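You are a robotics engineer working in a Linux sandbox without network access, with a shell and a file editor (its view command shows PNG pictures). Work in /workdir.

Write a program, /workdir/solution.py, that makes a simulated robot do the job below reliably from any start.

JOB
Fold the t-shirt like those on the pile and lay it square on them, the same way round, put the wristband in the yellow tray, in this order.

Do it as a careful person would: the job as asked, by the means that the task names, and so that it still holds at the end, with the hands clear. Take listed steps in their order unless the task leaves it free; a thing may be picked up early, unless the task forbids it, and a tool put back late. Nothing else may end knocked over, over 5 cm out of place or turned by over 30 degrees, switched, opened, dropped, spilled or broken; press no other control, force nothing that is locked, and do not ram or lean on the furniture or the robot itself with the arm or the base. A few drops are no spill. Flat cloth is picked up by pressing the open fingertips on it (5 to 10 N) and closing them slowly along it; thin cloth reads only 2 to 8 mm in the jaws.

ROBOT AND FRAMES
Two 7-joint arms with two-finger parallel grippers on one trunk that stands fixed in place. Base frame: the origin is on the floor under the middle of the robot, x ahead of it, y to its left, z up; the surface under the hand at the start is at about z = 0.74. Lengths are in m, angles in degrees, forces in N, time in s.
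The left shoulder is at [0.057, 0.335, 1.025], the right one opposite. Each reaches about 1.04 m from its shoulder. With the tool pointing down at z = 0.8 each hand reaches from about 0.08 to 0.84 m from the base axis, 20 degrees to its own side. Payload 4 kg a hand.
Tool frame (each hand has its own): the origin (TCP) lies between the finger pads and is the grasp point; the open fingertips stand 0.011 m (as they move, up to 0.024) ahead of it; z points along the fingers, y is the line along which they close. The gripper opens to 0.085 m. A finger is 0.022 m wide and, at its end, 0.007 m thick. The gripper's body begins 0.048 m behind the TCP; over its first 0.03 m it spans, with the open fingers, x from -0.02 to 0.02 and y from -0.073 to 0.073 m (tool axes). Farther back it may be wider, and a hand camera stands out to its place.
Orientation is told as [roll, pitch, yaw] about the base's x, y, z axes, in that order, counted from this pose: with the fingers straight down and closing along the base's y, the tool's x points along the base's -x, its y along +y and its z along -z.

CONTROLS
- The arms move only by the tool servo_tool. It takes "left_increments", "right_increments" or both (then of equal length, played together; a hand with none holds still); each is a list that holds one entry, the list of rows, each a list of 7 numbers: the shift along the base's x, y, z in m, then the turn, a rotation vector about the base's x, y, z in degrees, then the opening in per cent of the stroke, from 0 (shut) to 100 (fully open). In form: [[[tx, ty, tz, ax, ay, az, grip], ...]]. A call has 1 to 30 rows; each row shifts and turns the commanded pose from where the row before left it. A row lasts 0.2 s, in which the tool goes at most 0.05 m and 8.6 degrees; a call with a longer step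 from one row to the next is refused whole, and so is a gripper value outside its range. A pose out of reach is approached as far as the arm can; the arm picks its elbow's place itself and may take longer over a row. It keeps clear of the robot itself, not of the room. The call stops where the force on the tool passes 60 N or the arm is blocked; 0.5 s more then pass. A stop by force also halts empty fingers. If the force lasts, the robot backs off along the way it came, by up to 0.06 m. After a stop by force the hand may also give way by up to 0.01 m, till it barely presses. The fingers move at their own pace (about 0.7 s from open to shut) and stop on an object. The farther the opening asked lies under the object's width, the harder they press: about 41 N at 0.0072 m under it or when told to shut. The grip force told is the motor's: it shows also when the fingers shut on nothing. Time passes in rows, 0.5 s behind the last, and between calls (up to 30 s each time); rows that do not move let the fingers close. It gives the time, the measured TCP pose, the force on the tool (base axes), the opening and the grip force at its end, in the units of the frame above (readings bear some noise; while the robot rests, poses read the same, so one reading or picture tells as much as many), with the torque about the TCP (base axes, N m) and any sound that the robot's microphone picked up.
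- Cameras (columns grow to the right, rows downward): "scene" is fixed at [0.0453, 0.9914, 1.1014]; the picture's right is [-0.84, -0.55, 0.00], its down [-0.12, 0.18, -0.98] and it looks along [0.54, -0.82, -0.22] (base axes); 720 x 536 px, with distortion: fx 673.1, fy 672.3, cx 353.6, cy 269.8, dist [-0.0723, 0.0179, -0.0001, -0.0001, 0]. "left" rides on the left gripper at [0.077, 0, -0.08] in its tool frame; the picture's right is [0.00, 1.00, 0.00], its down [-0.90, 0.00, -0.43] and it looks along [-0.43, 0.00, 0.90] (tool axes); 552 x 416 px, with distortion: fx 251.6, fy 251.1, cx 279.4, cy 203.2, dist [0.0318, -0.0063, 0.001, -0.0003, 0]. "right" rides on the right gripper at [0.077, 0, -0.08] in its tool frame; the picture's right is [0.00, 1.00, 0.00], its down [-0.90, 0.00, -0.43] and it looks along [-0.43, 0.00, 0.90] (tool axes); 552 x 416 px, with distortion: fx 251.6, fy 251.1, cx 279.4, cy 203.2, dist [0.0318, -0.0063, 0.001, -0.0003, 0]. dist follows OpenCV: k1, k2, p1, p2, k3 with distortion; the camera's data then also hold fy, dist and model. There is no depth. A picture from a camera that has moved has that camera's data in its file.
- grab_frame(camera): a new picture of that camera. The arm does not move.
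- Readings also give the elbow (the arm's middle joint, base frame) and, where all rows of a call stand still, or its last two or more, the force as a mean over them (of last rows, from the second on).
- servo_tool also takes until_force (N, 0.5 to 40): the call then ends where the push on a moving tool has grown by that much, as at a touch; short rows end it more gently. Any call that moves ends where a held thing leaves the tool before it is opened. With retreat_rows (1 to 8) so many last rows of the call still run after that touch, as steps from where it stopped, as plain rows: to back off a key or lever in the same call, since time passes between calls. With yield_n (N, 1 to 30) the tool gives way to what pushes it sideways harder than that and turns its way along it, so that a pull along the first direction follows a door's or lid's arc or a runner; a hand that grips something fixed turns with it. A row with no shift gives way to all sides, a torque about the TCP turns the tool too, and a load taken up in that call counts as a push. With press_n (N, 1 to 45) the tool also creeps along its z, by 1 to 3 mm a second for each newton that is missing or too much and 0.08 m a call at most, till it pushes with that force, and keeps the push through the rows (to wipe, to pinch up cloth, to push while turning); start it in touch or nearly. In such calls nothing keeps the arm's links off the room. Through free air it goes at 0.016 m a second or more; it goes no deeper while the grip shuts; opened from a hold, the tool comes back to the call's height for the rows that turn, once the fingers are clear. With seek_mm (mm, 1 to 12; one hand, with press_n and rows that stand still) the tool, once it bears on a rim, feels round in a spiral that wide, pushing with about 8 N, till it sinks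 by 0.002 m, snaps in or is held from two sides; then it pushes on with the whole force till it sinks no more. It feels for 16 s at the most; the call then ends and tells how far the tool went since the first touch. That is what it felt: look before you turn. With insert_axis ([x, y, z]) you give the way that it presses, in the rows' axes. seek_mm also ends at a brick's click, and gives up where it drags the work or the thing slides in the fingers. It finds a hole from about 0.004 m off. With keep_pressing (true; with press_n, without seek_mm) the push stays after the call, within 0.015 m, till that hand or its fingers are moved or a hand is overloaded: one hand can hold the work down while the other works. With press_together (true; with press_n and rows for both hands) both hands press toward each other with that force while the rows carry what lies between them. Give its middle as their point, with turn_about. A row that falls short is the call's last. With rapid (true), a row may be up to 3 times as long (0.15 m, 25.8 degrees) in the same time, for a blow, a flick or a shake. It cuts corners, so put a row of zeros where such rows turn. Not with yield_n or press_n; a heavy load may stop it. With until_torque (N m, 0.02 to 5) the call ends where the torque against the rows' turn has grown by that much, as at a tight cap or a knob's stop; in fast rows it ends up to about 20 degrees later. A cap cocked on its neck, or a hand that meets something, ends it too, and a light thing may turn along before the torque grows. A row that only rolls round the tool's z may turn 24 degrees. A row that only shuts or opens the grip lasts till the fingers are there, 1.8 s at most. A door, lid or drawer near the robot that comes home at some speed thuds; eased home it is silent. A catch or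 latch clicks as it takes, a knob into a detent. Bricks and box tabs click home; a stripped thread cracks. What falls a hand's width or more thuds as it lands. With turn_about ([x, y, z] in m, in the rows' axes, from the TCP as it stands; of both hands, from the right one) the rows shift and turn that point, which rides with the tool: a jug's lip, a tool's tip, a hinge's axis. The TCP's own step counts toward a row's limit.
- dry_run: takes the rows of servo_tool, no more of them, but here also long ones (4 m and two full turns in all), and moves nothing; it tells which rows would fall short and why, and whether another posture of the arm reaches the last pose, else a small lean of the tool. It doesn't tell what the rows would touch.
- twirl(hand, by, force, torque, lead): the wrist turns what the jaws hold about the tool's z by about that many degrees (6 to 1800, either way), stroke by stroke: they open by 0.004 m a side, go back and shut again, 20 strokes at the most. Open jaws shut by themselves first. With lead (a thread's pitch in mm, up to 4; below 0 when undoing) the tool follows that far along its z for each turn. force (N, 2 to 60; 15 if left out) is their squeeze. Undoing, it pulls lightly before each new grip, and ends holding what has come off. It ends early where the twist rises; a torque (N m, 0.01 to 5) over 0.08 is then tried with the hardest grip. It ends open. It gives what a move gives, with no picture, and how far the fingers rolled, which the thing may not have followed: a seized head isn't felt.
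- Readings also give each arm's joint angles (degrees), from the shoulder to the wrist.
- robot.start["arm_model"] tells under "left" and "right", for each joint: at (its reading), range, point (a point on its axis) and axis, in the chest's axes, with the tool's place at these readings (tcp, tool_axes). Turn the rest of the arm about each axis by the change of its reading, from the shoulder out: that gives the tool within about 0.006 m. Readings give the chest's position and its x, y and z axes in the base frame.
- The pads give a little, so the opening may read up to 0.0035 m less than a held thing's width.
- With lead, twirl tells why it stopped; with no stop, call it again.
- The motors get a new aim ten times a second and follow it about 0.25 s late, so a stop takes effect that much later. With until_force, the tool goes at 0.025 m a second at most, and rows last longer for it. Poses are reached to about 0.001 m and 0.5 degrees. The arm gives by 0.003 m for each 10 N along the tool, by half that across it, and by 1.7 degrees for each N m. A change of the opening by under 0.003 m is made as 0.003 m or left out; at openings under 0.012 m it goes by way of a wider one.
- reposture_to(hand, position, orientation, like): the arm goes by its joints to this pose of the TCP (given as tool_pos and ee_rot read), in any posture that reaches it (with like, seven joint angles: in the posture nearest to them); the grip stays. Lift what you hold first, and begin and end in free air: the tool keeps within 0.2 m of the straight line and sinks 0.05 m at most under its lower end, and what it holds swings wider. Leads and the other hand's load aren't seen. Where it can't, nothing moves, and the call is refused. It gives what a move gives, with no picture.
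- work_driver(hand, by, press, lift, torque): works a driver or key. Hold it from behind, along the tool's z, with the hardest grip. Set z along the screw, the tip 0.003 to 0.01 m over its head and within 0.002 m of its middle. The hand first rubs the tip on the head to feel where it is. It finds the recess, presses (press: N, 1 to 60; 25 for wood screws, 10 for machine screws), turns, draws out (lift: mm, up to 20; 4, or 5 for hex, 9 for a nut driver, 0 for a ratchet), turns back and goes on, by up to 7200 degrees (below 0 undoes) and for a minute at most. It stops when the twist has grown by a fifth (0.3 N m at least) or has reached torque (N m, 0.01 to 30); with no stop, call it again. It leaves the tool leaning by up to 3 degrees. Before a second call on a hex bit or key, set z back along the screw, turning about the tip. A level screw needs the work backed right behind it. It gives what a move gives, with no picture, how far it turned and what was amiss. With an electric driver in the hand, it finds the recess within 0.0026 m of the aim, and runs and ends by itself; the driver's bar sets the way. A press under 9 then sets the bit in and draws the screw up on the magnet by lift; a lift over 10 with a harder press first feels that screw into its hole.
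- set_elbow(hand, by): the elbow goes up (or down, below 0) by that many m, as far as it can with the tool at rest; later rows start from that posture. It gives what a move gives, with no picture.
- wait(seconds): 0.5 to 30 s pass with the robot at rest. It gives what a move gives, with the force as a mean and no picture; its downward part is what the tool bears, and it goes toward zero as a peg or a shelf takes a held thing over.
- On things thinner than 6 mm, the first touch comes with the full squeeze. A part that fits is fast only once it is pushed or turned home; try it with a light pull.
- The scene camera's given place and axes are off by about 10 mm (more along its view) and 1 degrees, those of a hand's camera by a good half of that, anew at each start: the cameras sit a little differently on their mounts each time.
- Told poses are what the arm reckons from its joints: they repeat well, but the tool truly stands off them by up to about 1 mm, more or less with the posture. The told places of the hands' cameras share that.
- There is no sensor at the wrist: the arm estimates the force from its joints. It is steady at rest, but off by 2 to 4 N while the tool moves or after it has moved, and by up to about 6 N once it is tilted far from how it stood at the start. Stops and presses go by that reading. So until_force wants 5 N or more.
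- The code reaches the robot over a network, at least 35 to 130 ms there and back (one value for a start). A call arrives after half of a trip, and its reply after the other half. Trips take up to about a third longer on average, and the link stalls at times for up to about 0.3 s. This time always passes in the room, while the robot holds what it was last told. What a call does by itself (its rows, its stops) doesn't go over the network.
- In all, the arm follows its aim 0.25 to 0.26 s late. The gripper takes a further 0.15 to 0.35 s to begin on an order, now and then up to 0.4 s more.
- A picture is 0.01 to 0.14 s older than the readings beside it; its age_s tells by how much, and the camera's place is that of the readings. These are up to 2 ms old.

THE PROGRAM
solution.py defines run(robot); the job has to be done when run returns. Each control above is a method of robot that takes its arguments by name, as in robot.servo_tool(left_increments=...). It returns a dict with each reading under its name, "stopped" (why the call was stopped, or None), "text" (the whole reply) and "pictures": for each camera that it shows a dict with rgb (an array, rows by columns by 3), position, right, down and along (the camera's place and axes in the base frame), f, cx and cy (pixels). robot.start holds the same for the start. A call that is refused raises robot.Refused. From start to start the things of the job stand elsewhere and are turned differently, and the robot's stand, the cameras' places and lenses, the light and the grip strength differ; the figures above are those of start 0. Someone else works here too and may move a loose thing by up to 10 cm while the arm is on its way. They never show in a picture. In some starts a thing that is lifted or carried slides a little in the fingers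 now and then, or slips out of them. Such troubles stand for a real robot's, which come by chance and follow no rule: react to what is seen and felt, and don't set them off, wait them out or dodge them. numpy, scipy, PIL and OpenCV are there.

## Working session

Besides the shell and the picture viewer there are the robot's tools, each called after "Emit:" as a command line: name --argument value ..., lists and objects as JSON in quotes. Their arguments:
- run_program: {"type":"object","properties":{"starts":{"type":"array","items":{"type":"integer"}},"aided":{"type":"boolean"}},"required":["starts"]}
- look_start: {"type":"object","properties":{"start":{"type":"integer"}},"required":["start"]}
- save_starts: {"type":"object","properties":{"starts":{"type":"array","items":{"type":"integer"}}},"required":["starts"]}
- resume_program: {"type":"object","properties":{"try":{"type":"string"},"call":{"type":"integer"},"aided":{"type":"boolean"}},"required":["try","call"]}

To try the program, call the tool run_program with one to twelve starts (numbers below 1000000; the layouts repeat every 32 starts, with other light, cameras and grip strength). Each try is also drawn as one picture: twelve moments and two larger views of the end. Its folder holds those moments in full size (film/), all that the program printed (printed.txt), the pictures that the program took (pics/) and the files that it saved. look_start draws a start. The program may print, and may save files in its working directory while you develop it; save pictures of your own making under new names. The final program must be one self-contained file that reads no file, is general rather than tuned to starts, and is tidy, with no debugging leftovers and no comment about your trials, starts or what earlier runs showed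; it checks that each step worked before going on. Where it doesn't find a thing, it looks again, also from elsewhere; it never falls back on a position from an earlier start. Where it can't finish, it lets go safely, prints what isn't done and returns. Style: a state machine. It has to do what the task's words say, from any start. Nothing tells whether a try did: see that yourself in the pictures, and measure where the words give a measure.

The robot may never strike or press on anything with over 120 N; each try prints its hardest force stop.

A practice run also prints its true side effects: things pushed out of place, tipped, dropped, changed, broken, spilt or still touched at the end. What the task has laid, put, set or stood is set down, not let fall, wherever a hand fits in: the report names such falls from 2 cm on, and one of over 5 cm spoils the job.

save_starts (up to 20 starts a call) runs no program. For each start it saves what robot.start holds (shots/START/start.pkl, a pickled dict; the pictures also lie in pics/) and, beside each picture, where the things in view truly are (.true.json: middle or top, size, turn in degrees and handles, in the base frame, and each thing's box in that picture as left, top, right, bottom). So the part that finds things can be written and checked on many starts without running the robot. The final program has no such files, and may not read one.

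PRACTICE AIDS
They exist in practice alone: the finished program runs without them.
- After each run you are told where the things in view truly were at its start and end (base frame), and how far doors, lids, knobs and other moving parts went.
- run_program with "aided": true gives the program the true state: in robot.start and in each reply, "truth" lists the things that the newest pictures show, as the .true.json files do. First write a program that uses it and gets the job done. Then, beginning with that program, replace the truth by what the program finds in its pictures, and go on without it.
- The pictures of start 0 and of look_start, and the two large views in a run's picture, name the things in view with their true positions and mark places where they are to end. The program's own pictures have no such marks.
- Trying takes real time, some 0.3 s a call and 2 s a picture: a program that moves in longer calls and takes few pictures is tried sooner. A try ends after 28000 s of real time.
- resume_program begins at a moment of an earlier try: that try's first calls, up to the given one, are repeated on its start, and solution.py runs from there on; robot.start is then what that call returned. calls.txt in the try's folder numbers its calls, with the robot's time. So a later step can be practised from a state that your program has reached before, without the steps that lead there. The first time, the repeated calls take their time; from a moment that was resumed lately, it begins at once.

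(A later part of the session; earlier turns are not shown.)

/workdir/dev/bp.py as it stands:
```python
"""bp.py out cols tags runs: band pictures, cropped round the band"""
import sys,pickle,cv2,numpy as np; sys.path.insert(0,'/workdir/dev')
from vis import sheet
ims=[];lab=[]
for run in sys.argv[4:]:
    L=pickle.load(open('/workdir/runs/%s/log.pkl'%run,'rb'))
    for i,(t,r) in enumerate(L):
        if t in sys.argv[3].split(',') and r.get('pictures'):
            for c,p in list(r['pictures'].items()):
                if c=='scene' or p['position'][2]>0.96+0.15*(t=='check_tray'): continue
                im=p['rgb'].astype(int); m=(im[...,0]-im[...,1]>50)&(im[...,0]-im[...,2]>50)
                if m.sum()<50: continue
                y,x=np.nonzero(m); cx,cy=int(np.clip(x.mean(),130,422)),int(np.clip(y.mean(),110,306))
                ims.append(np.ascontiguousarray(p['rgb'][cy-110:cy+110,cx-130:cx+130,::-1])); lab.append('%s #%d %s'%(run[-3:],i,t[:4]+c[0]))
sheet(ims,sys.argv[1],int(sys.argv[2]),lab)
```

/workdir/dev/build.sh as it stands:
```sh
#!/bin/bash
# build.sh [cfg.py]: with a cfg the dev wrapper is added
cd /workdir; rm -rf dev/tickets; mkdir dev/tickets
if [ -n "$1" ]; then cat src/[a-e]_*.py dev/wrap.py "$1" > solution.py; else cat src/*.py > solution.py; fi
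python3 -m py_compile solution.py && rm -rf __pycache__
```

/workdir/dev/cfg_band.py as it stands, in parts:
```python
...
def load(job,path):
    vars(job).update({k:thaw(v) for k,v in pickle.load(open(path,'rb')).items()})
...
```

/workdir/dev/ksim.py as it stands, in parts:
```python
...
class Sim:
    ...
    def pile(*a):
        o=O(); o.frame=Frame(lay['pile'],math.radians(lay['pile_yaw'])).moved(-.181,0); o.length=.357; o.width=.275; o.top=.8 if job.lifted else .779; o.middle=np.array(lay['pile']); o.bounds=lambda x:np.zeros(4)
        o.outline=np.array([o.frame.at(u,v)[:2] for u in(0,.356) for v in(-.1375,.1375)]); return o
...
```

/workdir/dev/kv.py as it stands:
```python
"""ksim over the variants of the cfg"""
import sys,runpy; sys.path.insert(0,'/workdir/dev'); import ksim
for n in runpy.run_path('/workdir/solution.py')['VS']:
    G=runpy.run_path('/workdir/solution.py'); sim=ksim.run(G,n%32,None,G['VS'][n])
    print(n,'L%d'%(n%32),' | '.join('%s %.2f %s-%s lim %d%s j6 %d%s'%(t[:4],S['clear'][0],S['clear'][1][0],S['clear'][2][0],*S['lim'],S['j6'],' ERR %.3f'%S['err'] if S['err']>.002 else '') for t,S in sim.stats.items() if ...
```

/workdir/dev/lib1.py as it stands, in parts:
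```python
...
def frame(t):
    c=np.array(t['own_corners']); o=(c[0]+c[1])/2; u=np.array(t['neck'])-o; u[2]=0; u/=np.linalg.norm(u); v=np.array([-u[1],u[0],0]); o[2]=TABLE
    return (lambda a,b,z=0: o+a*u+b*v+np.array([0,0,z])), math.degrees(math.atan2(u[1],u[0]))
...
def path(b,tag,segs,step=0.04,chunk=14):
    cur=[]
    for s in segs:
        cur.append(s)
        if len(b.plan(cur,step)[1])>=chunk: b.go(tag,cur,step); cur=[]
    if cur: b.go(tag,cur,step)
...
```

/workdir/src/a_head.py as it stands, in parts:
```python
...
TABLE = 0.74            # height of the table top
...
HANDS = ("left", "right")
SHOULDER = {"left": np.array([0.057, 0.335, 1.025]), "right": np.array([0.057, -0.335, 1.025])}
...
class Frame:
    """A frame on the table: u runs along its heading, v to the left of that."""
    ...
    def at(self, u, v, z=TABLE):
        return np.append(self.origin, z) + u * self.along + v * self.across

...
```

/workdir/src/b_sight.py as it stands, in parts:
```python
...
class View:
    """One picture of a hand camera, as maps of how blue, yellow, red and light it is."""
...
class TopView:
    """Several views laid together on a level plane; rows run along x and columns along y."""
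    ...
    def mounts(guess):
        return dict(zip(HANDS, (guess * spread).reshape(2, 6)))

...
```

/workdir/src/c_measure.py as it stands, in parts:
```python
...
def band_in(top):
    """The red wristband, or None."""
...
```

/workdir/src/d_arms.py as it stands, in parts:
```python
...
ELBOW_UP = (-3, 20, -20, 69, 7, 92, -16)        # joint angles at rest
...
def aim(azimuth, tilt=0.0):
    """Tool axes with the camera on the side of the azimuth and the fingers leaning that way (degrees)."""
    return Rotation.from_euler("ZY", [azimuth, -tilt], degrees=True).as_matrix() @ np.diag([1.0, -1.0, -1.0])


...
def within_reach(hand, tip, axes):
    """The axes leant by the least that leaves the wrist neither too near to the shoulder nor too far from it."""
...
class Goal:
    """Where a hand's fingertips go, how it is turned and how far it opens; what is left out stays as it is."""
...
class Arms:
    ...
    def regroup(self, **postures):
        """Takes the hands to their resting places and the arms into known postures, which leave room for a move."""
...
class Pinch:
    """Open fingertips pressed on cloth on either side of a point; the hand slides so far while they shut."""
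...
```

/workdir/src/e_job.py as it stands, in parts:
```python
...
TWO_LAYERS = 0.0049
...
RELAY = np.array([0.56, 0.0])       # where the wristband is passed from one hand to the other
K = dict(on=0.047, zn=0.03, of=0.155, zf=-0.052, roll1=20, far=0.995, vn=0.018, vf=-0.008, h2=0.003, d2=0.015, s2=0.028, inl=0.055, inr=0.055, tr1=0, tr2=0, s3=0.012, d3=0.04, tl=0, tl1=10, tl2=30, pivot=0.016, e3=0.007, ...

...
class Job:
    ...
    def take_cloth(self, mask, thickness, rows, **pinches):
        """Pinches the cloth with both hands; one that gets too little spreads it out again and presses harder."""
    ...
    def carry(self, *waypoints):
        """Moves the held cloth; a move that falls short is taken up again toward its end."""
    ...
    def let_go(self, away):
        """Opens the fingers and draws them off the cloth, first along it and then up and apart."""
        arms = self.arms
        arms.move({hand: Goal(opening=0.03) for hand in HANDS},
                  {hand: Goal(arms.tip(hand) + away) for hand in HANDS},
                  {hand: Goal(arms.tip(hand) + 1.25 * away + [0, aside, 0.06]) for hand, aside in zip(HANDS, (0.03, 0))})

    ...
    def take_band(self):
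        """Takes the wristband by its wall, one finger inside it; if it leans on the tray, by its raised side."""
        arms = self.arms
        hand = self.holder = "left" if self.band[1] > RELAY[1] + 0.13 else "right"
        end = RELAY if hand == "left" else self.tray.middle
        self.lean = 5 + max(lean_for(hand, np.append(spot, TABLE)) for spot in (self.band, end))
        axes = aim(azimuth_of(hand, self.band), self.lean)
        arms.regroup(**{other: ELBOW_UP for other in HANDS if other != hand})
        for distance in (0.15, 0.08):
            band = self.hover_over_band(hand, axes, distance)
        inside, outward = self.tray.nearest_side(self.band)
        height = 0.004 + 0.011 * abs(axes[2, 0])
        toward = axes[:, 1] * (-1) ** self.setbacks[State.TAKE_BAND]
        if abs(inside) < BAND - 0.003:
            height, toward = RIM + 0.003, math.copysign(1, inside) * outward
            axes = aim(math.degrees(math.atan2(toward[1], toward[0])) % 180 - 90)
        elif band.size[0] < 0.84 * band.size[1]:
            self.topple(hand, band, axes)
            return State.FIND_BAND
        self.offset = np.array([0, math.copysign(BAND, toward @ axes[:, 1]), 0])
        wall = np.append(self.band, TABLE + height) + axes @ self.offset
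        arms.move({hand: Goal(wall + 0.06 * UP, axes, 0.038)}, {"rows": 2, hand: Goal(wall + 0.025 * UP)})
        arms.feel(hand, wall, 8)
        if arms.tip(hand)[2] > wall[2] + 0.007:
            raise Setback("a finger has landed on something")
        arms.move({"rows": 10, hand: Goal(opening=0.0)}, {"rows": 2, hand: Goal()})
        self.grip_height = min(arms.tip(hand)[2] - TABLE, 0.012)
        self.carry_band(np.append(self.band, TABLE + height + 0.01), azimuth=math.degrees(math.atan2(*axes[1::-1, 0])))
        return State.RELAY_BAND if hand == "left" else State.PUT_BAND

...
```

Emit:
resume_program --try "021_start409" --call 124

```text
start 409: the program ran to its end; ended at 331 s after 100 calls; force stops 0; side effects: none; picture: runs/025_start409/film.png
truly, at the start (base frame, m): blue antistatic t-shirt middle [0.539, 0.206, 0.742], its own corners (two of the hem, then the upper outer ends) [[0.181, -0.055, 0.742], [0.168, 0.441, 0.731], [0.705, 0.571, 0.752], [0.733, -0.148, 0.741]], the middle of its top edge [0.852, 0.218, 0.742], 100% lying open; wristband middle [0.711, 0.605, 0.75], turned -44.0 degrees; yellow tray top [0.645, -0.31, 0.744], turned -90.0 degrees; folded blue t-shirt middle [0.377, -0.366, 0.769], turned -89.0 degrees
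truly, at the end (base frame, m): blue antistatic t-shirt middle [0.368, -0.375, 0.792], its own corners (two of the hem, then the upper outer ends) [[0.529, -0.306, 0.785], [0.54, -0.499, 0.788], [0.448, -0.417, 0.784], [0.46, -0.373, 0.804]], the middle of its top edge [0.532, -0.373, 0.781], 28% lying open; wristband middle [0.648, -0.311, 0.754], turned -32.0 degrees; yellow tray top [0.645, -0.31, 0.744], turned -90.0 degrees; yellow tray middle [0.645, -0.31, 0.752], turned -90.0 degrees; folded blue t-shirt middle [0.377, -0.366, 0.769], turned -89.0 degrees; folded blue t-shirt middle [0.395, -0.373, 0.749], turned -91.0 degrees
FIND_BAND [0.635 0.316]; TAKE_BAND [0.658 0.373]; FIND_BAND [0.648 0.368]; TAKE_BAND [0.641 0.341]; RELAY_BAND [0.641 0.34 ]; Setback in RELAY_BAND: a move was stopped: stopped in row 9 (left hand): the held thing left the tool; the commanded pose is now the measured one
FIND_BAND [0.581 0.09 ]; TAKE_BAND [0.598 0.163]; RELAY_BAND [0.596 0.163]; TAKE_BAND [ 0.56 -0.  ]; Setback in TAKE_BAND: the wristband is not in the fingers
FIND_BAND [ 0.557 -0.002]; TAKE_BAND [ 0.476 -0.005]; PUT_BAND [ 0.475 -0.006]; CHECK_TRAY [ 0.647 -0.311]; {}
```

```bash
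cd /workdir; grep -B22 -A3 -m2 'TAKE_BAND -> FIND_BAND' runs/025_start409/trace.txt | tail -27 | paste -s | sed 's/\t     / /g; s/\t/\n/g' | sed -E 's/ wall=[0-9]+//; s/; the commanded pose[^[]*( [lr] \[)/\1/; s/\[[ 0-9-]+\]$//; s/ +/ /g' | cut -c1-170; python3 dev/bp.py view/b.png 7 take_band,put_band 025_start409
```

```text
--
#61/61 take_band n=8 t=275.0 l [0.5001, 0.2505, 1.1251] F [2.0, 0.6, 0.0] o 0.0 35.3 
#62/62 take_band n=-1 t=276.6 l [0.5001, 0.2501, 1.1242] F [0.9, 0.5, -0.5] o 0.0 35.0 
#63/63 take_band n=1 t=277.4 l [0.5, 0.25, 1.1248] F [1.6, 0.0, 0.1] o 0.0 35.1 
#64/64 take_band n=8 t=279.8 r [0.547, -0.0083, 0.9136] F [1.0, 0.8, -1.2] o 0.0851 0.0 
#66/66 take_band n=2 t=281.2 r [0.5498, -0.007, 0.8446] F [2.9, 1.9, 0.7] o 0.0851 0.1 
#68/68 take_band n=3 t=283.3 r [0.5694, -0.0252, 0.7945] F [3.1, 0.4, 0.3] o 0.0381 0.0 
#69/69 take_band n=5 t=284.9 r [0.5697, -0.0246, 0.7696] F [0.0, 1.9, 0.3] o 0.0381 0.0 
#70/70 take_band n=12 t=288.7 r [0.5697, -0.0246, 0.77] F [-0.1, 1.7, 0.3] o 0.0 34.4 
#71/71 take_band n=1 t=289.7 r [0.5692, -0.0249, 0.7849] F [1.5, 0.9, -0.9] o 0.0 34.4 
#73/73 take_band n=3 t=292.8 r [0.5692, -0.0246, 0.7849] F [1.6, 1.1, -1.0] o 0.0249 0.0 
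#74/74 take_band n=4 t=294.4 r [0.5695, -0.0243, 0.9249] F [0.7, 1.4, 0.1] o 0.0249 0.1 
== TAKE_BAND -> FIND_BAND call 74 stray 0.0000 top 0.7730 0.8039
#75/75 find_band n=7 t=296.5 l [0.5, 0.2499, 1.1248] F [2.3, 1.5, -1.0] o 0.0 34.4 [ -2 20 -19 69 6 92 -15] r [0.5, -0.2501, 1.1245] F [0.2, 3.2, -0.4] o 0.0 34.5 
```

View /workdir/view/b.png

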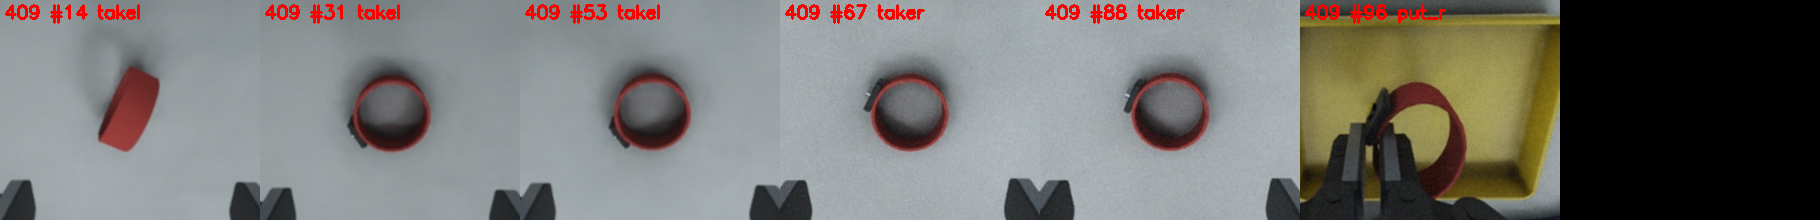

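```bash
cd /workdir && cat > dev/bandpos.py <<'EOF'
import sys,pickle,glob; sys.path.insert(0,'/workdir/dev')
exec(''.join(open('/workdir/src/'+f).read() for f in('a_head.py','b_sight.py','c_measure.py')))
for run in sys.argv[1:]:
    L=pickle.load(open('/workdir/runs/%s/log.pkl'%run,'rb')); M=pickle.load(open('/workdir/runs/%s/mounts.pkl'%run,'rb')); o={h:0 for h in HANDS}; out=[]
    for i,(t,r) in enumerate(L):
        o.update({h:r[h+'_opening'] for h in HANDS if h+'_opening' in r})
        if t in('take_band','find_band') and len(r.get('pictures',{}))==1:
            (c,p),=r['pictures'].items(); b=band_in(TopView([View(c,p,o[c]<.01)],M,TABLE+.012))
            if b: out.append('#%d%s(%.3f %.3f)'%(i,t[0]+c[0],*b.middle))
    print(run[-3:],' '.join(out))
EOF
python3 dev/bandpos.py 023_start422 023_start486 023_start445 023_start473 025_start409; grep -h '^base\|^slow' runs/024_start422/trace.txt | head -3
```

```text
422 #113fl(0.684 0.443) #117tl(0.682 0.443) #119tl(0.682 0.443) #133fl(0.725 0.356) #137tl(0.724 0.357) #139tl(0.721 0.356) #150tr(0.558 0.002) #152tr(0.558 0.002)
486 #111fl(0.684 0.443) #115tl(0.681 0.441) #117tl(0.679 0.440) #131fl(0.628 0.523) #135tl(0.626 0.521) #137tl(0.626 0.520) #148tr(0.559 0.000) #150tr(0.558 -0.000)
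445 #111fl(0.628 0.681) #115tl(0.628 0.679) #117tl(0.627 0.678) #131fl(0.540 0.716) #135tl(0.541 0.712) #137tl(0.540 0.712) #149tr(0.558 -0.001) #151tr(0.559 -0.002)
473 #111fl(0.712 0.607) #115tl(0.710 0.605) #117tl(0.710 0.605) #131fl(0.765 0.561) #135tl(0.765 0.561) #137tl(0.764 0.560) #148tr(0.557 0.002) #150tr(0.556 0.002)
409 #8fl(0.658 0.373) #12tl(0.650 0.368) #14tl(0.648 0.368) #25fl(0.641 0.341) #29tl(0.640 0.341) #31tl(0.641 0.340) #47fl(0.598 0.163) #51tl(0.598 0.164) #53tl(0.596 0.163) #65tr(0.558 -0.002) #67tr(0.557 -0.002) #78fr(0.476 -0.004) #82fr(0.476 -0.005) #86tr(0.476 -0.006) #88tr(0.475 -0.006)
base 0.0/24 0.0/24 [0.68099999 0.44400001]
slow 3.8/5 3.8/6 [0.72299999 0.35600001]
base 3.5/29 3.5/29 [0.72153652 0.35382926]
```

```bash
cd /workdir; sed -i 's/arms.move({"rows": 10, hand: Goal(opening=0.0)}/arms.move({"rows": 5, hand: Goal(opening=0.0)}/' src/e_job.py; python3 - <<'EOF'
import pickle,numpy as np,math,sys
exec(open('/workdir/src/a_head.py').read())
for run,d3,inl in(('021_start390',.04,.055),('021_start414',.04,.055),('021_start405',.04,.055),('023_start422',.015,.055),('023_start454',.025,.042),('023_start486',.005,.055)):
    S=pickle.load(open('/workdir/runs/%s/state_stack.pkl'%run,'rb')); p=S['pile'][2]; f=p['frame'][2]; F=Frame(f['origin'],f['yaw']); s=S['shirt'][2]
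    w=(s['left']-s['right'])@[1,.35]; tip=F.at(p['length']+d3,w/2-inl+.006,p['top']+p['length']-.0325+.03)
    L=pickle.load(open('/workdir/runs/%s/log.pkl'%run,'rb')); j=[r['left_joint angles'] for t,r in L if t=='stack' and 0.001<r.get('left_opening',0)<.015]
    print(run,'D %.3f'%np.linalg.norm(tip-SHOULDER['left']),'min j6',min(x[5] for x in j),'len %.3f'%p['length'])
EOF
sed -n '/def stack/,/return State.CHECK_PILE/p' src/e_job.py
```

```text
021_start390 D 1.043 min j6 -12.4 len 0.361
021_start414 D 1.024 min j6 9.0 len 0.359
021_start405 D 1.012 min j6 14.6 len 0.356
023_start422 D 1.021 min j6 7.8 len 0.358
023_start454 D 1.017 min j6 10.6 len 0.359
023_start486 D 1.016 min j6 11.9 len 0.360
    def stack(self):
        """Lifts the strip across its middle, by both layers of each side, and lays it on the pile from back to front."""
        arms, frame, gap = self.arms, self.shirt.frame, 0.065
        self.pile = pile = self.look_at_pile(State.STACK, self.pile.middle)
        u = self.flat.length - pile.length + 0.002
        left, right = self.shirt.left @ [1, u] - K['inl'], self.shirt.right @ [1, u] + K['inr']
        axes = {"left": aim(frame.heading - 90, K['tl']), "right": aim(frame.heading - 90)}
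        arms.regroup(left=ELBOW_UP, right=ELBOW_UP)
        self.take_cloth(self.shirt.mask, TWO_LAYERS, 7, left=Pinch(frame.at(u, left), axes["left"], gap, K['depth3']),
                        right=Pinch(frame.at(u, right), axes["right"], gap, K['depth3']))
        middle = (left + K['inl'] + right - K['inr']) / 2
        sides = {"left": left - middle + K['s3'] / 2, "right": right - middle - K['s3'] / 2}
        hang = pile.length - gap / 2

        def over_pile(point, part):
            goals = {}
            for hand, lean in zip(HANDS, (K['tl1'] + part * (K['tl2'] - K['tl1']), K['tr1'] + part * (K['tr2'] - K['tr1']))):
                tip = pile.frame.at(point[0], sides[hand], pile.top + point[1])
                leant = within_reach(hand, tip, aim(pile.frame.heading - 90, lean))
                goals[hand] = Goal(tip + K['pivot'] * (leant[:, 2] - axes[hand][:, 2]), leant)
            return goals

        back, front = np.array([pile.length + K['d3'] - 0.005, hang + 0.005]), np.array([gap / 2 + 0.035, 0.04])
        self.lifted = True
        self.carry({hand: Goal(frame.at(u, middle + sides[hand], pile.top + hang + 0.03)) for hand in HANDS})
        self.carry(over_pile(back + [0.005, 0.025], 0))
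        self.carry({"rows": 8, **over_pile(back, 0)})
        self.carry(*(over_pile(back + part * (front - back), part) for part in (0.33, 0.67, 1)),
                   over_pile((gap / 2 + K['e3'], 0.02), 1))
        self.let_go(-0.04 * pile.frame.along)
        arms.move({"left": Goal(arms.tip("left") + [0.08, 0.12, 0.08]), "right": Goal(arms.tip("right") + [0.08, 0, 0.06])})
        return State.CHECK_PILE
```

```bash
cd /workdir && python3 - <<'EOF'
s=open('src/e_job.py').read()
a=s.index('        u = self.flat.length - pile.length + 0.002'); b=s.index('        self.let_go(-0.04 * pile.frame.along)')
s=s[:a]+'''        u, hang = self.flat.length - pile.length + 0.002, pile.length - gap / 2
        left, right = self.shirt.left @ [1, u], self.shirt.right @ [1, u]
        middle = (left + right) / 2
        holds = {"left": left - K['inl'], "right": right + K['inr']}
        sides = {hand: holds[hand] - middle + way * K['s3'] / 2 for hand, way in zip(HANDS, (1, -1))}
        for back in pile.length + np.arange(K['d3'], -0.03, -0.003):
            farthest = pile.frame.at(back, sides["left"], pile.top + hang + 0.03)
            if np.linalg.norm(farthest - SHOULDER["left"]) < K['reach']:
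                break
        fingers = within_reach("left", farthest, aim(pile.frame.heading - 90))[:, 2]
        lean = np.clip(math.degrees(math.atan2(-fingers[1], -fingers[2])) - K['rel'], K['tl'], K['tlmax'])
        axes = {"left": aim(frame.heading - 90, lean), "right": aim(frame.heading - 90)}
        arms.regroup(left=ELBOW_UP, right=ELBOW_UP)
        self.take_cloth(self.shirt.mask, TWO_LAYERS, 7,
                        **{hand: Pinch(frame.at(u, holds[hand]), axes[hand], gap, K['depth3']) for hand in HANDS})

        def over_pile(along, height):
            goals = {}
            for hand, tilt in zip(HANDS, (lean + K['more'], 0)):
                tip = pile.frame.at(along, sides[hand], pile.top + height)
                leant = within_reach(hand, tip, aim(pile.frame.heading - 90, tilt))
                goals[hand] = Goal(tip + K['pivot'] * (leant[:, 2] - axes[hand][:, 2]), leant)
            return goals

        self.lifted = True
        self.carry({hand: Goal(frame.at(u, middle + sides[hand], pile.top + hang + 0.03)) for hand in HANDS})
        self.carry(over_pile(back, hang + 0.03))
        self.carry({"rows": 8, **over_pile(back - 0.005, hang + 0.005)})
        slope = np.linspace([back - 0.005, hang + 0.005], [gap / 2 + 0.035, 0.04], 4)[1:]
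        self.carry(*(over_pile(*point) for point in slope), over_pile(gap / 2 + K['e3'], 0.02))
'''+s[b:]
s=s.replace("inl=0.055, inr=0.055, tr1=0, tr2=0,","inl=0.068, inr=0.068, reach=1.02, rel=20, tlmax=45, more=8,").replace("d3=0.04, tl=0, tl1=10, tl2=30,","d3=0.02, tl=20,")
open('src/e_job.py','w').write(s)
EOF
cat > dev/cfg.py <<'EOF'
SCANS=('scan_pile',)
VS={518:{},550:dict(tlmax=33,inl=.06),582:dict(inl=.058,more=0),446:{},437:dict(tlmax=30),419:{},416:{},497:{},509:{},484:dict(d3=.005),505:dict(d3=.035),460:dict(more=0)}
def VARIANT(n): return VS[n]
EOF
dev/build.sh dev/cfg.py && python3 dev/kv.py
```

```text
518 L6 stac 0.07 c-w lim 5r6 j6 -1 | band 0.15 f-w lim 20r6 j6 42
550 L6 stac 0.06 c-w lim 5r6 j6 12 | band 0.15 f-w lim 20r6 j6 43
582 L6 stac 0.08 c-w lim 5r6 j6 12 | band 0.15 f-w lim 20r6 j6 42
446 L30 stac 0.07 c-w lim 7r6 j6 -3 | band 0.15 f-w lim 20r6 j6 39
437 L21 stac 0.04 c-w lim 7r6 j6 18 | band 0.15 f-w lim 20r6 j6 38
419 L3 stac 0.07 c-w lim 5r6 j6 -2 | band 0.15 f-w lim 22r6 j6 38
416 L0 stac 0.05 c-w lim 7r6 j6 6 | band 0.15 f-w lim 21r6 j6 42
497 L17 stac 0.03 c-w lim 6r6 j6 23 | band 0.15 f-w lim 22r6 j6 42
509 L29 stac 0.02 c-w lim 5r6 j6 24 | band 0.15 f-w lim 22r6 j6 38
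484 L4 stac 0.02 c-w lim 3r6 j6 24 | band 0.15 f-w lim 22r6 j6 26
505 L25 stac 0.02 c-w lim 7r4 j6 15 | band 0.16 w-w lim 21r6 j6 42
460 L12 stac 0.02 c-w lim 3r6 j6 26 | band 0.15 f-w lim 23r6 j6 37
```

Emit:
run_program --starts '[518,550,582,446,437,419,416,497,509,484,505,460]'

```text
start 518: the program ran to its end; ended at 236 s after 145 calls; force stops 0; side effects: none; picture: runs/026_start518/film.png
truly, at the start (base frame, m): blue antistatic t-shirt middle [0.65, -0.03, 0.742], its own corners (two of the hem, then the upper outer ends) [[0.283, -0.279, 0.742], [0.283, 0.219, 0.741], [0.833, 0.332, 0.742], [0.832, -0.392, 0.741]], the middle of its top edge [0.963, -0.03, 0.742], 100% lying open; wristband middle [0.684, 0.442, 0.75], turned 74.0 degrees; yellow tray top [0.745, -0.51, 0.744], turned -90.0 degrees; folded blue t-shirt middle [0.477, -0.568, 0.769], turned -87.0 degrees
truly, at the end (base frame, m): blue antistatic t-shirt middle [0.468, -0.575, 0.792], its own corners (two of the hem, then the upper outer ends) [[0.62, -0.51, 0.79], [0.649, -0.684, 0.777], [0.538, -0.586, 0.784], [0.559, -0.563, 0.804]], the middle of its top edge [0.627, -0.581, 0.783], 27% lying open; wristband middle [0.747, -0.511, 0.754], turned 5.0 degrees; yellow tray top [0.745, -0.51, 0.744], turned -90.0 degrees
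The job is done.

start 550: the program ran to its end; ended at 232 s after 144 calls; force stops 0; side effects: none; picture: runs/026_start550/film.png
truly, at the start (base frame, m): blue antistatic t-shirt middle [0.65, -0.03, 0.742], its own corners (two of the hem, then the upper outer ends) [[0.283, -0.279, 0.742], [0.283, 0.219, 0.741], [0.833, 0.332, 0.742], [0.832, -0.392, 0.741]], the middle of its top edge [0.963, -0.03, 0.742], 100% lying open; wristband middle [0.684, 0.442, 0.75], turned 74.0 degrees; yellow tray top [0.745, -0.51, 0.744], turned -90.0 degrees; folded blue t-shirt middle [0.477, -0.568, 0.769], turned -87.0 degrees; folded blue t-shirt middle [0.493, -0.572, 0.749], turned -89.0 degrees
truly, at the end (base frame, m): blue antistatic t-shirt middle [0.47, -0.573, 0.793], its own corners (two of the hem, then the upper outer ends) [[0.622, -0.511, 0.784], [0.636, -0.658, 0.794], [0.537, -0.568, 0.784], [0.576, -0.574, 0.793]], the middle of its top edge [0.634, -0.586, 0.781], 27% lying open; wristband middle [0.745, -0.511, 0.754], turned 7.0 degrees; yellow tray top [0.745, -0.51, 0.744], turned -90.0 degrees
The job is done.

start 582: the program ran to its end; ended at 242 s after 145 calls; force stops 0; side effects: none; picture: runs/026_start582/film.png
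truly, at the start (base frame, m): blue antistatic t-shirt middle [0.65, -0.03, 0.742], its own corners (two of the hem, then the upper outer ends) [[0.283, -0.279, 0.742], [0.283, 0.219, 0.741], [0.833, 0.332, 0.742], [0.832, -0.392, 0.741]], the middle of its top edge [0.963, -0.03, 0.742], 100% lying open; wristband middle [0.684, 0.442, 0.75], turned 74.0 degrees; folded blue t-shirt middle [0.477, -0.568, 0.769], turned -87.0 degrees; folded blue t-shirt middle [0.493, -0.572, 0.749], turned -89.0 degrees
truly, at the end (base frame, m): blue antistatic t-shirt middle [0.468, -0.563, 0.791], its own corners (two of the hem, then the upper outer ends) [[0.636, -0.476, 0.784], [0.663, -0.647, 0.783], [0.53, -0.562, 0.784], [0.568, -0.529, 0.797]], the middle of its top edge [0.627, -0.567, 0.787], 28% lying open; wristband middle [0.747, -0.51, 0.754], turned 11.0 degrees
The job is done.

start 446: the program ran to its end; ended at 295 s after 169 calls; force stops 0; side effects: none; picture: runs/026_start446/film.png
truly, at the start (base frame, m): blue antistatic t-shirt middle [0.6, -0.03, 0.742], its own corners (two of the hem, then the upper outer ends) [[0.233, -0.279, 0.742], [0.233, 0.219, 0.741], [0.783, 0.332, 0.742], [0.782, -0.392, 0.741]], the middle of its top edge [0.913, -0.03, 0.742], 100% lying open; wristband middle [0.627, 0.408, 0.75], turned 15.0 degrees; yellow tray top [0.695, -0.51, 0.744], turned -90.0 degrees; yellow tray middle [0.695, -0.51, 0.752], turned -90.0 degrees; folded blue t-shirt middle [0.423, -0.58, 0.769], turned -89.0 degrees; folded blue t-shirt middle [0.441, -0.586, 0.749], turned -91.0 degrees
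truly, at the end (base frame, m): blue antistatic t-shirt middle [0.412, -0.584, 0.793], its own corners (two of the hem, then the upper outer ends) [[0.572, -0.547, 0.789], [0.588, -0.645, 0.781], [0.486, -0.595, 0.784], [0.509, -0.599, 0.791]], the middle of its top edge [0.576, -0.57, 0.79], 25% lying open; wristband middle [0.694, -0.51, 0.754], turned -69.0 degrees; yellow tray top [0.695, -0.51, 0.744], turned -90.0 degrees
Setback in TAKE_BAND: the wristband is not in the fingers
The job is done.

start 437: the program ran to its end; ended at 280 s after 167 calls; force stops 0; side effects: none; picture: runs/026_start437/film.png
truly, at the start (base frame, m): blue antistatic t-shirt middle [0.6, -0.03, 0.742], its own corners (two of the hem, then the upper outer ends) [[0.233, -0.279, 0.742], [0.233, 0.219, 0.741], [0.783, 0.332, 0.742], [0.782, -0.392, 0.741]], the middle of its top edge [0.913, -0.03, 0.742], 100% lying open; wristband middle [0.619, 0.416, 0.75], turned 150.0 degrees; yellow tray top [0.695, -0.51, 0.744], turned -90.0 degrees
truly, at the end (base frame, m): blue antistatic t-shirt middle [0.426, -0.568, 0.793], its own corners (two of the hem, then the upper outer ends) [[0.581, -0.51, 0.788], [0.617, -0.649, 0.794], [0.494, -0.571, 0.786], [0.527, -0.587, 0.805]], the middle of its top edge [0.584, -0.567, 0.781], 26% lying open; wristband middle [0.701, -0.509, 0.754], turned 81.0 degrees; yellow tray top [0.695, -0.51, 0.744], turned -90.0 degrees
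Setback in TAKE_BAND: the wristband is not in the fingers
The job is done.

start 419: the program ran to its end; ended at 238 s after 144 calls; force stops 0; side effects: none; picture: runs/026_start419/film.png
truly, at the start (base frame, m): blue antistatic t-shirt middle [0.65, 0.02, 0.742], its own corners (two of the hem, then the upper outer ends) [[0.283, -0.229, 0.742], [0.283, 0.269, 0.741], [0.833, 0.382, 0.742], [0.832, -0.342, 0.741]], the middle of its top edge [0.963, 0.02, 0.742], 100% lying open; wristband middle [0.627, 0.593, 0.75], turned 104.0 degrees; yellow tray top [0.745, -0.46, 0.744], turned -90.0 degrees; folded blue t-shirt middle [0.477, -0.516, 0.769], turned -89.0 degrees; folded blue t-shirt middle [0.495, -0.523, 0.749], turned -91.0 degrees
truly, at the end (base frame, m): blue antistatic t-shirt middle [0.469, -0.521, 0.791], its own corners (two of the hem, then the upper outer ends) [[0.612, -0.493, 0.801], [0.651, -0.618, 0.779], [0.543, -0.532, 0.784], [0.563, -0.501, 0.806]], the middle of its top edge [0.63, -0.512, 0.783], 28% lying open; wristband middle [0.748, -0.458, 0.754], turned 27.0 degrees; yellow tray top [0.745, -0.46, 0.744], turned -90.0 degrees; folded blue t-shirt middle [0.477, -0.516, 0.769], turned -89.0 degrees
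The job is done.

start 416: the program ran to its end; ended at 241 s after 144 calls; force stops 0; side effects: none; picture: runs/026_start416/film.png
truly, at the start (base frame, m): blue antistatic t-shirt middle [0.6, 0.02, 0.742], its own corners (two of the hem, then the upper outer ends) [[0.233, -0.229, 0.742], [0.233, 0.269, 0.741], [0.783, 0.382, 0.742], [0.782, -0.342, 0.741]], the middle of its top edge [0.913, 0.02, 0.742], 100% lying open; wristband middle [0.669, 0.464, 0.75], turned -173.0 degrees; yellow tray top [0.695, -0.46, 0.744], turned -90.0 degrees
truly, at the end (base frame, m): blue antistatic t-shirt middle [0.418, -0.516, 0.792], its own corners (two of the hem, then the upper outer ends) [[0.571, -0.478, 0.786], [0.609, -0.624, 0.792], [0.489, -0.535, 0.784], [0.514, -0.505, 0.802]], the middle of its top edge [0.574, -0.516, 0.787], 27% lying open; wristband middle [0.699, -0.457, 0.754], turned 119.0 degrees; yellow tray top [0.695, -0.46, 0.744], turned -90.0 degrees
The job is done.

start 497: the program ran to its end; ended at 243 s after 144 calls; force stops 0; side effects: none; picture: runs/026_start497/film.png
truly, at the start (base frame, m): blue antistatic t-shirt middle [0.566, 0.114, 0.741], its own corners (two of the hem, then the upper outer ends) [[0.214, -0.115, 0.702], [0.216, 0.377, 0.725], [0.764, 0.468, 0.741], [0.731, -0.256, 0.741]], the middle of its top edge [0.878, 0.1, 0.742], 100% lying open; wristband middle [0.691, 0.598, 0.75], turned 48.0 degrees; yellow tray top [0.695, -0.41, 0.744], turned -90.0 degrees; folded blue t-shirt middle [0.42, -0.442, 0.769], turned -89.0 degrees; folded blue t-shirt middle [0.438, -0.449, 0.749], turned -92.0 degrees; yellow tray middle [0.695, -0.41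, 0.752], turned -90.0 degrees
truly, at the end (base frame, m): blue antistatic t-shirt middle [0.417, -0.441, 0.793], its own corners (two of the hem, then the upper outer ends) [[0.587, -0.351, 0.785], [0.585, -0.493, 0.781], [0.481, -0.446, 0.785], [0.529, -0.454, 0.797]], the middle of its top edge [0.581, -0.458, 0.781], 27% lying open; wristband middle [0.696, -0.411, 0.754], turned -33.0 degrees; yellow tray top [0.695, -0.41, 0.744], turned -90.0 degrees; folded blue t-shirt middle [0.42, -0.442, 0.769], turned -89.0 degrees; folded blue t-shirt middle [0.438, -0.449, 0.749], turned -92.0 degrees
The job is done.

start 509: the program ran to its end; ended at 271 s after 165 calls; force stops 0; side effects: none; picture: runs/026_start509/film.png
truly, at the start (base frame, m): blue antistatic t-shirt middle [0.588, 0.189, 0.742], its own corners (two of the hem, then the upper outer ends) [[0.221, -0.054, 0.732], [0.225, 0.443, 0.74], [0.776, 0.548, 0.742], [0.763, -0.175, 0.741]], the middle of its top edge [0.901, 0.184, 0.742], 100% lying open; wristband middle [0.629, 0.682, 0.75], turned 34.0 degrees; yellow tray top [0.695, -0.36, 0.744], turned -90.0 degrees; yellow tray middle [0.695, -0.36, 0.752], turned -90.0 degrees; folded blue t-shirt middle [0.427, -0.416, 0.769], turned -89.0 degrees; folded blue t-shirt middle [0.445, -0.423, 0.749], turned -91.0 degrees
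truly, at the end (base frame, m): blue antistatic t-shirt middle [0.418, -0.421, 0.792], its own corners (two of the hem, then the upper outer ends) [[0.582, -0.355, 0.79], [0.605, -0.542, 0.794], [0.489, -0.454, 0.784], [0.491, -0.458, 0.796]], the middle of its top edge [0.579, -0.419, 0.786], 27% lying open; wristband middle [0.694, -0.359, 0.754], turned -64.0 degrees; yellow tray top [0.695, -0.36, 0.744], turned -90.0 degrees; folded blue t-shirt middle [0.427, -0.416, 0.769], turned -89.0 degrees; folded blue t-shirt middle [0.445, -0.423, 0.749], turned -91.0 degrees; yellow tray middle [0.695, -0.36, 0.752], turned -90.0 degrees
Setback in TAKE_BAND: the wristband is not in the fingers
The job is done.

start 484: the program ran to its end; ended at 226 s after 144 calls; force stops 0; side effects: none; picture: runs/026_start484/film.png
truly, at the start (base frame, m): blue antistatic t-shirt middle [0.56, 0.155, 0.741], its own corners (two of the hem, then the upper outer ends) [[0.213, -0.075, 0.697], [0.217, 0.414, 0.716], [0.756, 0.51, 0.741], [0.727, -0.214, 0.741]], the middle of its top edge [0.872, 0.143, 0.742], 100% lying open; wristband middle [0.468, 0.57, 0.75], turned -70.0 degrees; yellow tray top [0.695, -0.36, 0.744], turned -90.0 degrees; folded blue t-shirt middle [0.429, -0.406, 0.769], turned -87.0 degrees; folded blue t-shirt middle [0.446, -0.41, 0.749], turned -90.0 degrees
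truly, at the end (base frame, m): blue antistatic t-shirt middle [0.414, -0.41, 0.794], its own corners (two of the hem, then the upper outer ends) [[0.562, -0.361, 0.789], [0.576, -0.474, 0.799], [0.485, -0.432, 0.788], [0.485, -0.445, 0.8]], the middle of its top edge [0.574, -0.401, 0.785], 25% lying open; wristband middle [0.695, -0.358, 0.754], turned -155.0 degrees; folded blue t-shirt middle [0.429, -0.406, 0.769], turned -87.0 degrees; folded blue t-shirt middle [0.446, -0.41, 0.749], turned -90.0 degrees; yellow tray middle [0.695, -0.36, 0.752], turned -90.0 degrees
The job is done.

start 505: the program ran to its end; ended at 238 s after 144 calls; force stops 0; side effects: none; picture: runs/026_start505/film.png
truly, at the start (base frame, m): blue antistatic t-shirt middle [0.539, 0.206, 0.742], its own corners (two of the hem, then the upper outer ends) [[0.181, -0.055, 0.742], [0.168, 0.441, 0.731], [0.705, 0.571, 0.752], [0.733, -0.148, 0.741]], the middle of its top edge [0.852, 0.218, 0.742], 100% lying open; wristband middle [0.711, 0.605, 0.75], turned -44.0 degrees; yellow tray top [0.645, -0.31, 0.744], turned -90.0 degrees; yellow tray middle [0.645, -0.31, 0.752], turned -90.0 degrees; folded blue t-shirt middle [0.377, -0.366, 0.769], turned -89.0 degrees; folded blue t-shirt middle [0.395, -0.373, 0.749], turned -91.0 degrees
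truly, at the end (base frame, m): blue antistatic t-shirt middle [0.372, -0.368, 0.791], its own corners (two of the hem, then the upper outer ends) [[0.526, -0.321, 0.795], [0.552, -0.431, 0.785], [0.441, -0.396, 0.784], [0.469, -0.368, 0.796]], the middle of its top edge [0.537, -0.368, 0.787], 27% lying open; wristband middle [0.644, -0.311, 0.754], turned -119.0 degrees; yellow tray top [0.645, -0.31, 0.744], turned -90.0 degrees; folded blue t-shirt middle [0.377, -0.366, 0.769], turned -89.0 degrees; yellow tray middle [0.645, -0.31, 0.752], turned -90.0 degrees; folded blue t-shirt middle [0.395, -0.373, 0.749], turned -91.0 degrees
The job is done.

start 460: the program ran to its end; ended at 238 s after 144 calls; force stops 0; side effects: none; picture: runs/026_start460/film.png
truly, at the start (base frame, m): blue antistatic t-shirt middle [0.6, 0.17, 0.742], its own corners (two of the hem, then the upper outer ends) [[0.233, -0.079, 0.742], [0.233, 0.419, 0.741], [0.783, 0.532, 0.742], [0.782, -0.192, 0.741]], the middle of its top edge [0.913, 0.17, 0.742], 100% lying open; wristband middle [0.617, 0.714, 0.75], turned 97.0 degrees; yellow tray top [0.695, -0.31, 0.744], turned -90.0 degrees
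truly, at the end (base frame, m): blue antistatic t-shirt middle [0.417, -0.342, 0.791], its own corners (two of the hem, then the upper outer ends) [[0.578, -0.249, 0.784], [0.585, -0.433, 0.787], [0.499, -0.373, 0.784], [0.511, -0.367, 0.795]], the middle of its top edge [0.583, -0.338, 0.781], 28% lying open; wristband middle [0.696, -0.309, 0.754], turned 11.0 degrees; yellow tray top [0.695, -0.31, 0.744], turned -90.0 degrees; folded blue t-shirt middle [0.426, -0.344, 0.769], turned -89.0 degrees; folded blue t-shirt middle [0.444, -0.351, 0.749], turned -92.0 degrees; yellow tray middle [0.695, -0.31, 0.752], turned -90.0 degrees
The job is done.
```

```bash
cd /workdir; cat > dev/rep.sh <<'EOF'
#!/bin/bash
# rep.sh RUN starts...: table and height maps
r=$1; shift; R=$(for s in "$@"; do echo ${r}_start$s; done)
python3 dev/tab.py $R; python3 dev/hm.py view/hm.png scan_pile $(echo $R | cut -d' ' -f1-6) >/dev/null; python3 dev/hm.py view/hm2.png scan_pile $(echo $R | cut -d' ' -f7-12) >/dev/null
python3 -c "
import cv2,numpy as np
a,b=cv2.imread('view/hm.png'),cv2.imread('view/hm2.png'); w=max(a.shape[1],b.shape[1])
cv2.imwrite('view/hm.png',np.vstack([np.pad(x,((0,0),(0,w-x.shape[1]),(0,0))) for x in(a,b)]))"
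grep -HE 'stopped|out of reach|short' runs/${r}_*/trace.txt | grep -v 'changed by as much' | cut -c10-200
EOF
chmod +x dev/rep.sh; dev/rep.sh 026 518 550 582 446 437 419 416 497 509 484 505 460; python3 dev/bandpos.py 026_start446 026_start437 026_start509 | sed -E 's/#[0-9]+//g'
```

```text
518  turnR 136 124 120 | strip L 137 133 132 R 140 130 123 W 277 263 255 | pile L 131 132 138 R 134 140 162 W 266 273 301 | o 5.3 6.9 | u  -1  -4
550  turnR 137 122 116 | strip L 137 134 135 R 137 127 118 W 274 261 253 | pile L 133 134 147 R 135 145 155 W 267 279 302 | o 6.1 7.2 | u   1   2
582  turnR 137 129 126 | strip L 138 135 132 R 138 132 123 W 276 267 255 | pile L 135 148 171 R 138 142 145 W 273 290 317 | o 6.9 7.1 | u  -0   3
446  turnR 130 119 123 | strip L 135 128 135 R 132 125 120 W 267 253 255 | pile L 133 133 138 R 132 134 140 W 264 266 278 | o 4.8 7.7 | u  -4  -2
437  turnR 140 125 119 | strip L 140 128 127 R 136 128 121 W 276 257 249 | pile L 133 134 146 R 134 132 141 W 267 266 287 | o 5.2 7.0 | u   2  13
419  turnR 137 125 125 | strip L 135 133 133 R 141 129 120 W 277 262 253 | pile L 132 137 148 R 132 145 160 W 264 282 308 | o 5.7 6.8 | u  -2   1
416  turnR 139 124 125 | strip L 140 130 129 R 137 131 124 W 276 261 253 | pile L 132 143 155 R 132 135 147 W 264 278 303 | o 6.3 6.7 | u  -2   3
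497  turnR 138 124 120 | strip L 138 131 136 R 141 128 114 W 279 259 249 | pile L 132 138 155 R 134 134 141 W 266 272 296 | o 8.4 7.6 | u   3   7
509  turnR 145 130 123 | strip L 143 136 134 R 142 131 117 W 285 267 250 | pile L 132 135 143 R 134 139 147 W 266 274 290 | o 6.9 6.9 | u  -4  -1
484  turnR 142 129 128 | strip L 146 133 134 R 149 129 119 W 295 263 253 | pile L 133 134 138 R 135 133 141 W 269 267 279 | o 8.4 8.0 | u  -3  -8
505  turnR 137 130 130 | strip L 140 134 130 R 136 133 135 W 276 266 265 | pile L 133 138 154 R 134 138 149 W 266 276 302 | o 6.8 6.4 | u  -1   2
460  turnR 141 126 123 | strip L 139 131 129 R 137 128 123 W 276 259 252 | pile L 133 145 163 R 135 135 141 W 268 280 304 | o 5.7 6.3 | u  -8  -2
446 fl(0.626 0.408) tl(0.624 0.406) tl(0.623 0.406) fl(0.582 0.347) tl(0.580 0.348) tl(0.579 0.348) tr(0.559 -0.000) tr(0.558 -0.000)
437 fl(0.620 0.414) tl(0.618 0.412) tl(0.618 0.412) fl(0.564 0.428) tl(0.563 0.426) tl(0.562 0.424) tr(0.558 -0.000) tr(0.557 -0.000)
509 fl(0.628 0.683) tl(0.628 0.683) tl(0.627 0.681) fl(0.658 0.736) tl(0.658 0.735) tl(0.658 0.735) tr(0.560 0.002) tr(0.559 0.002)
```

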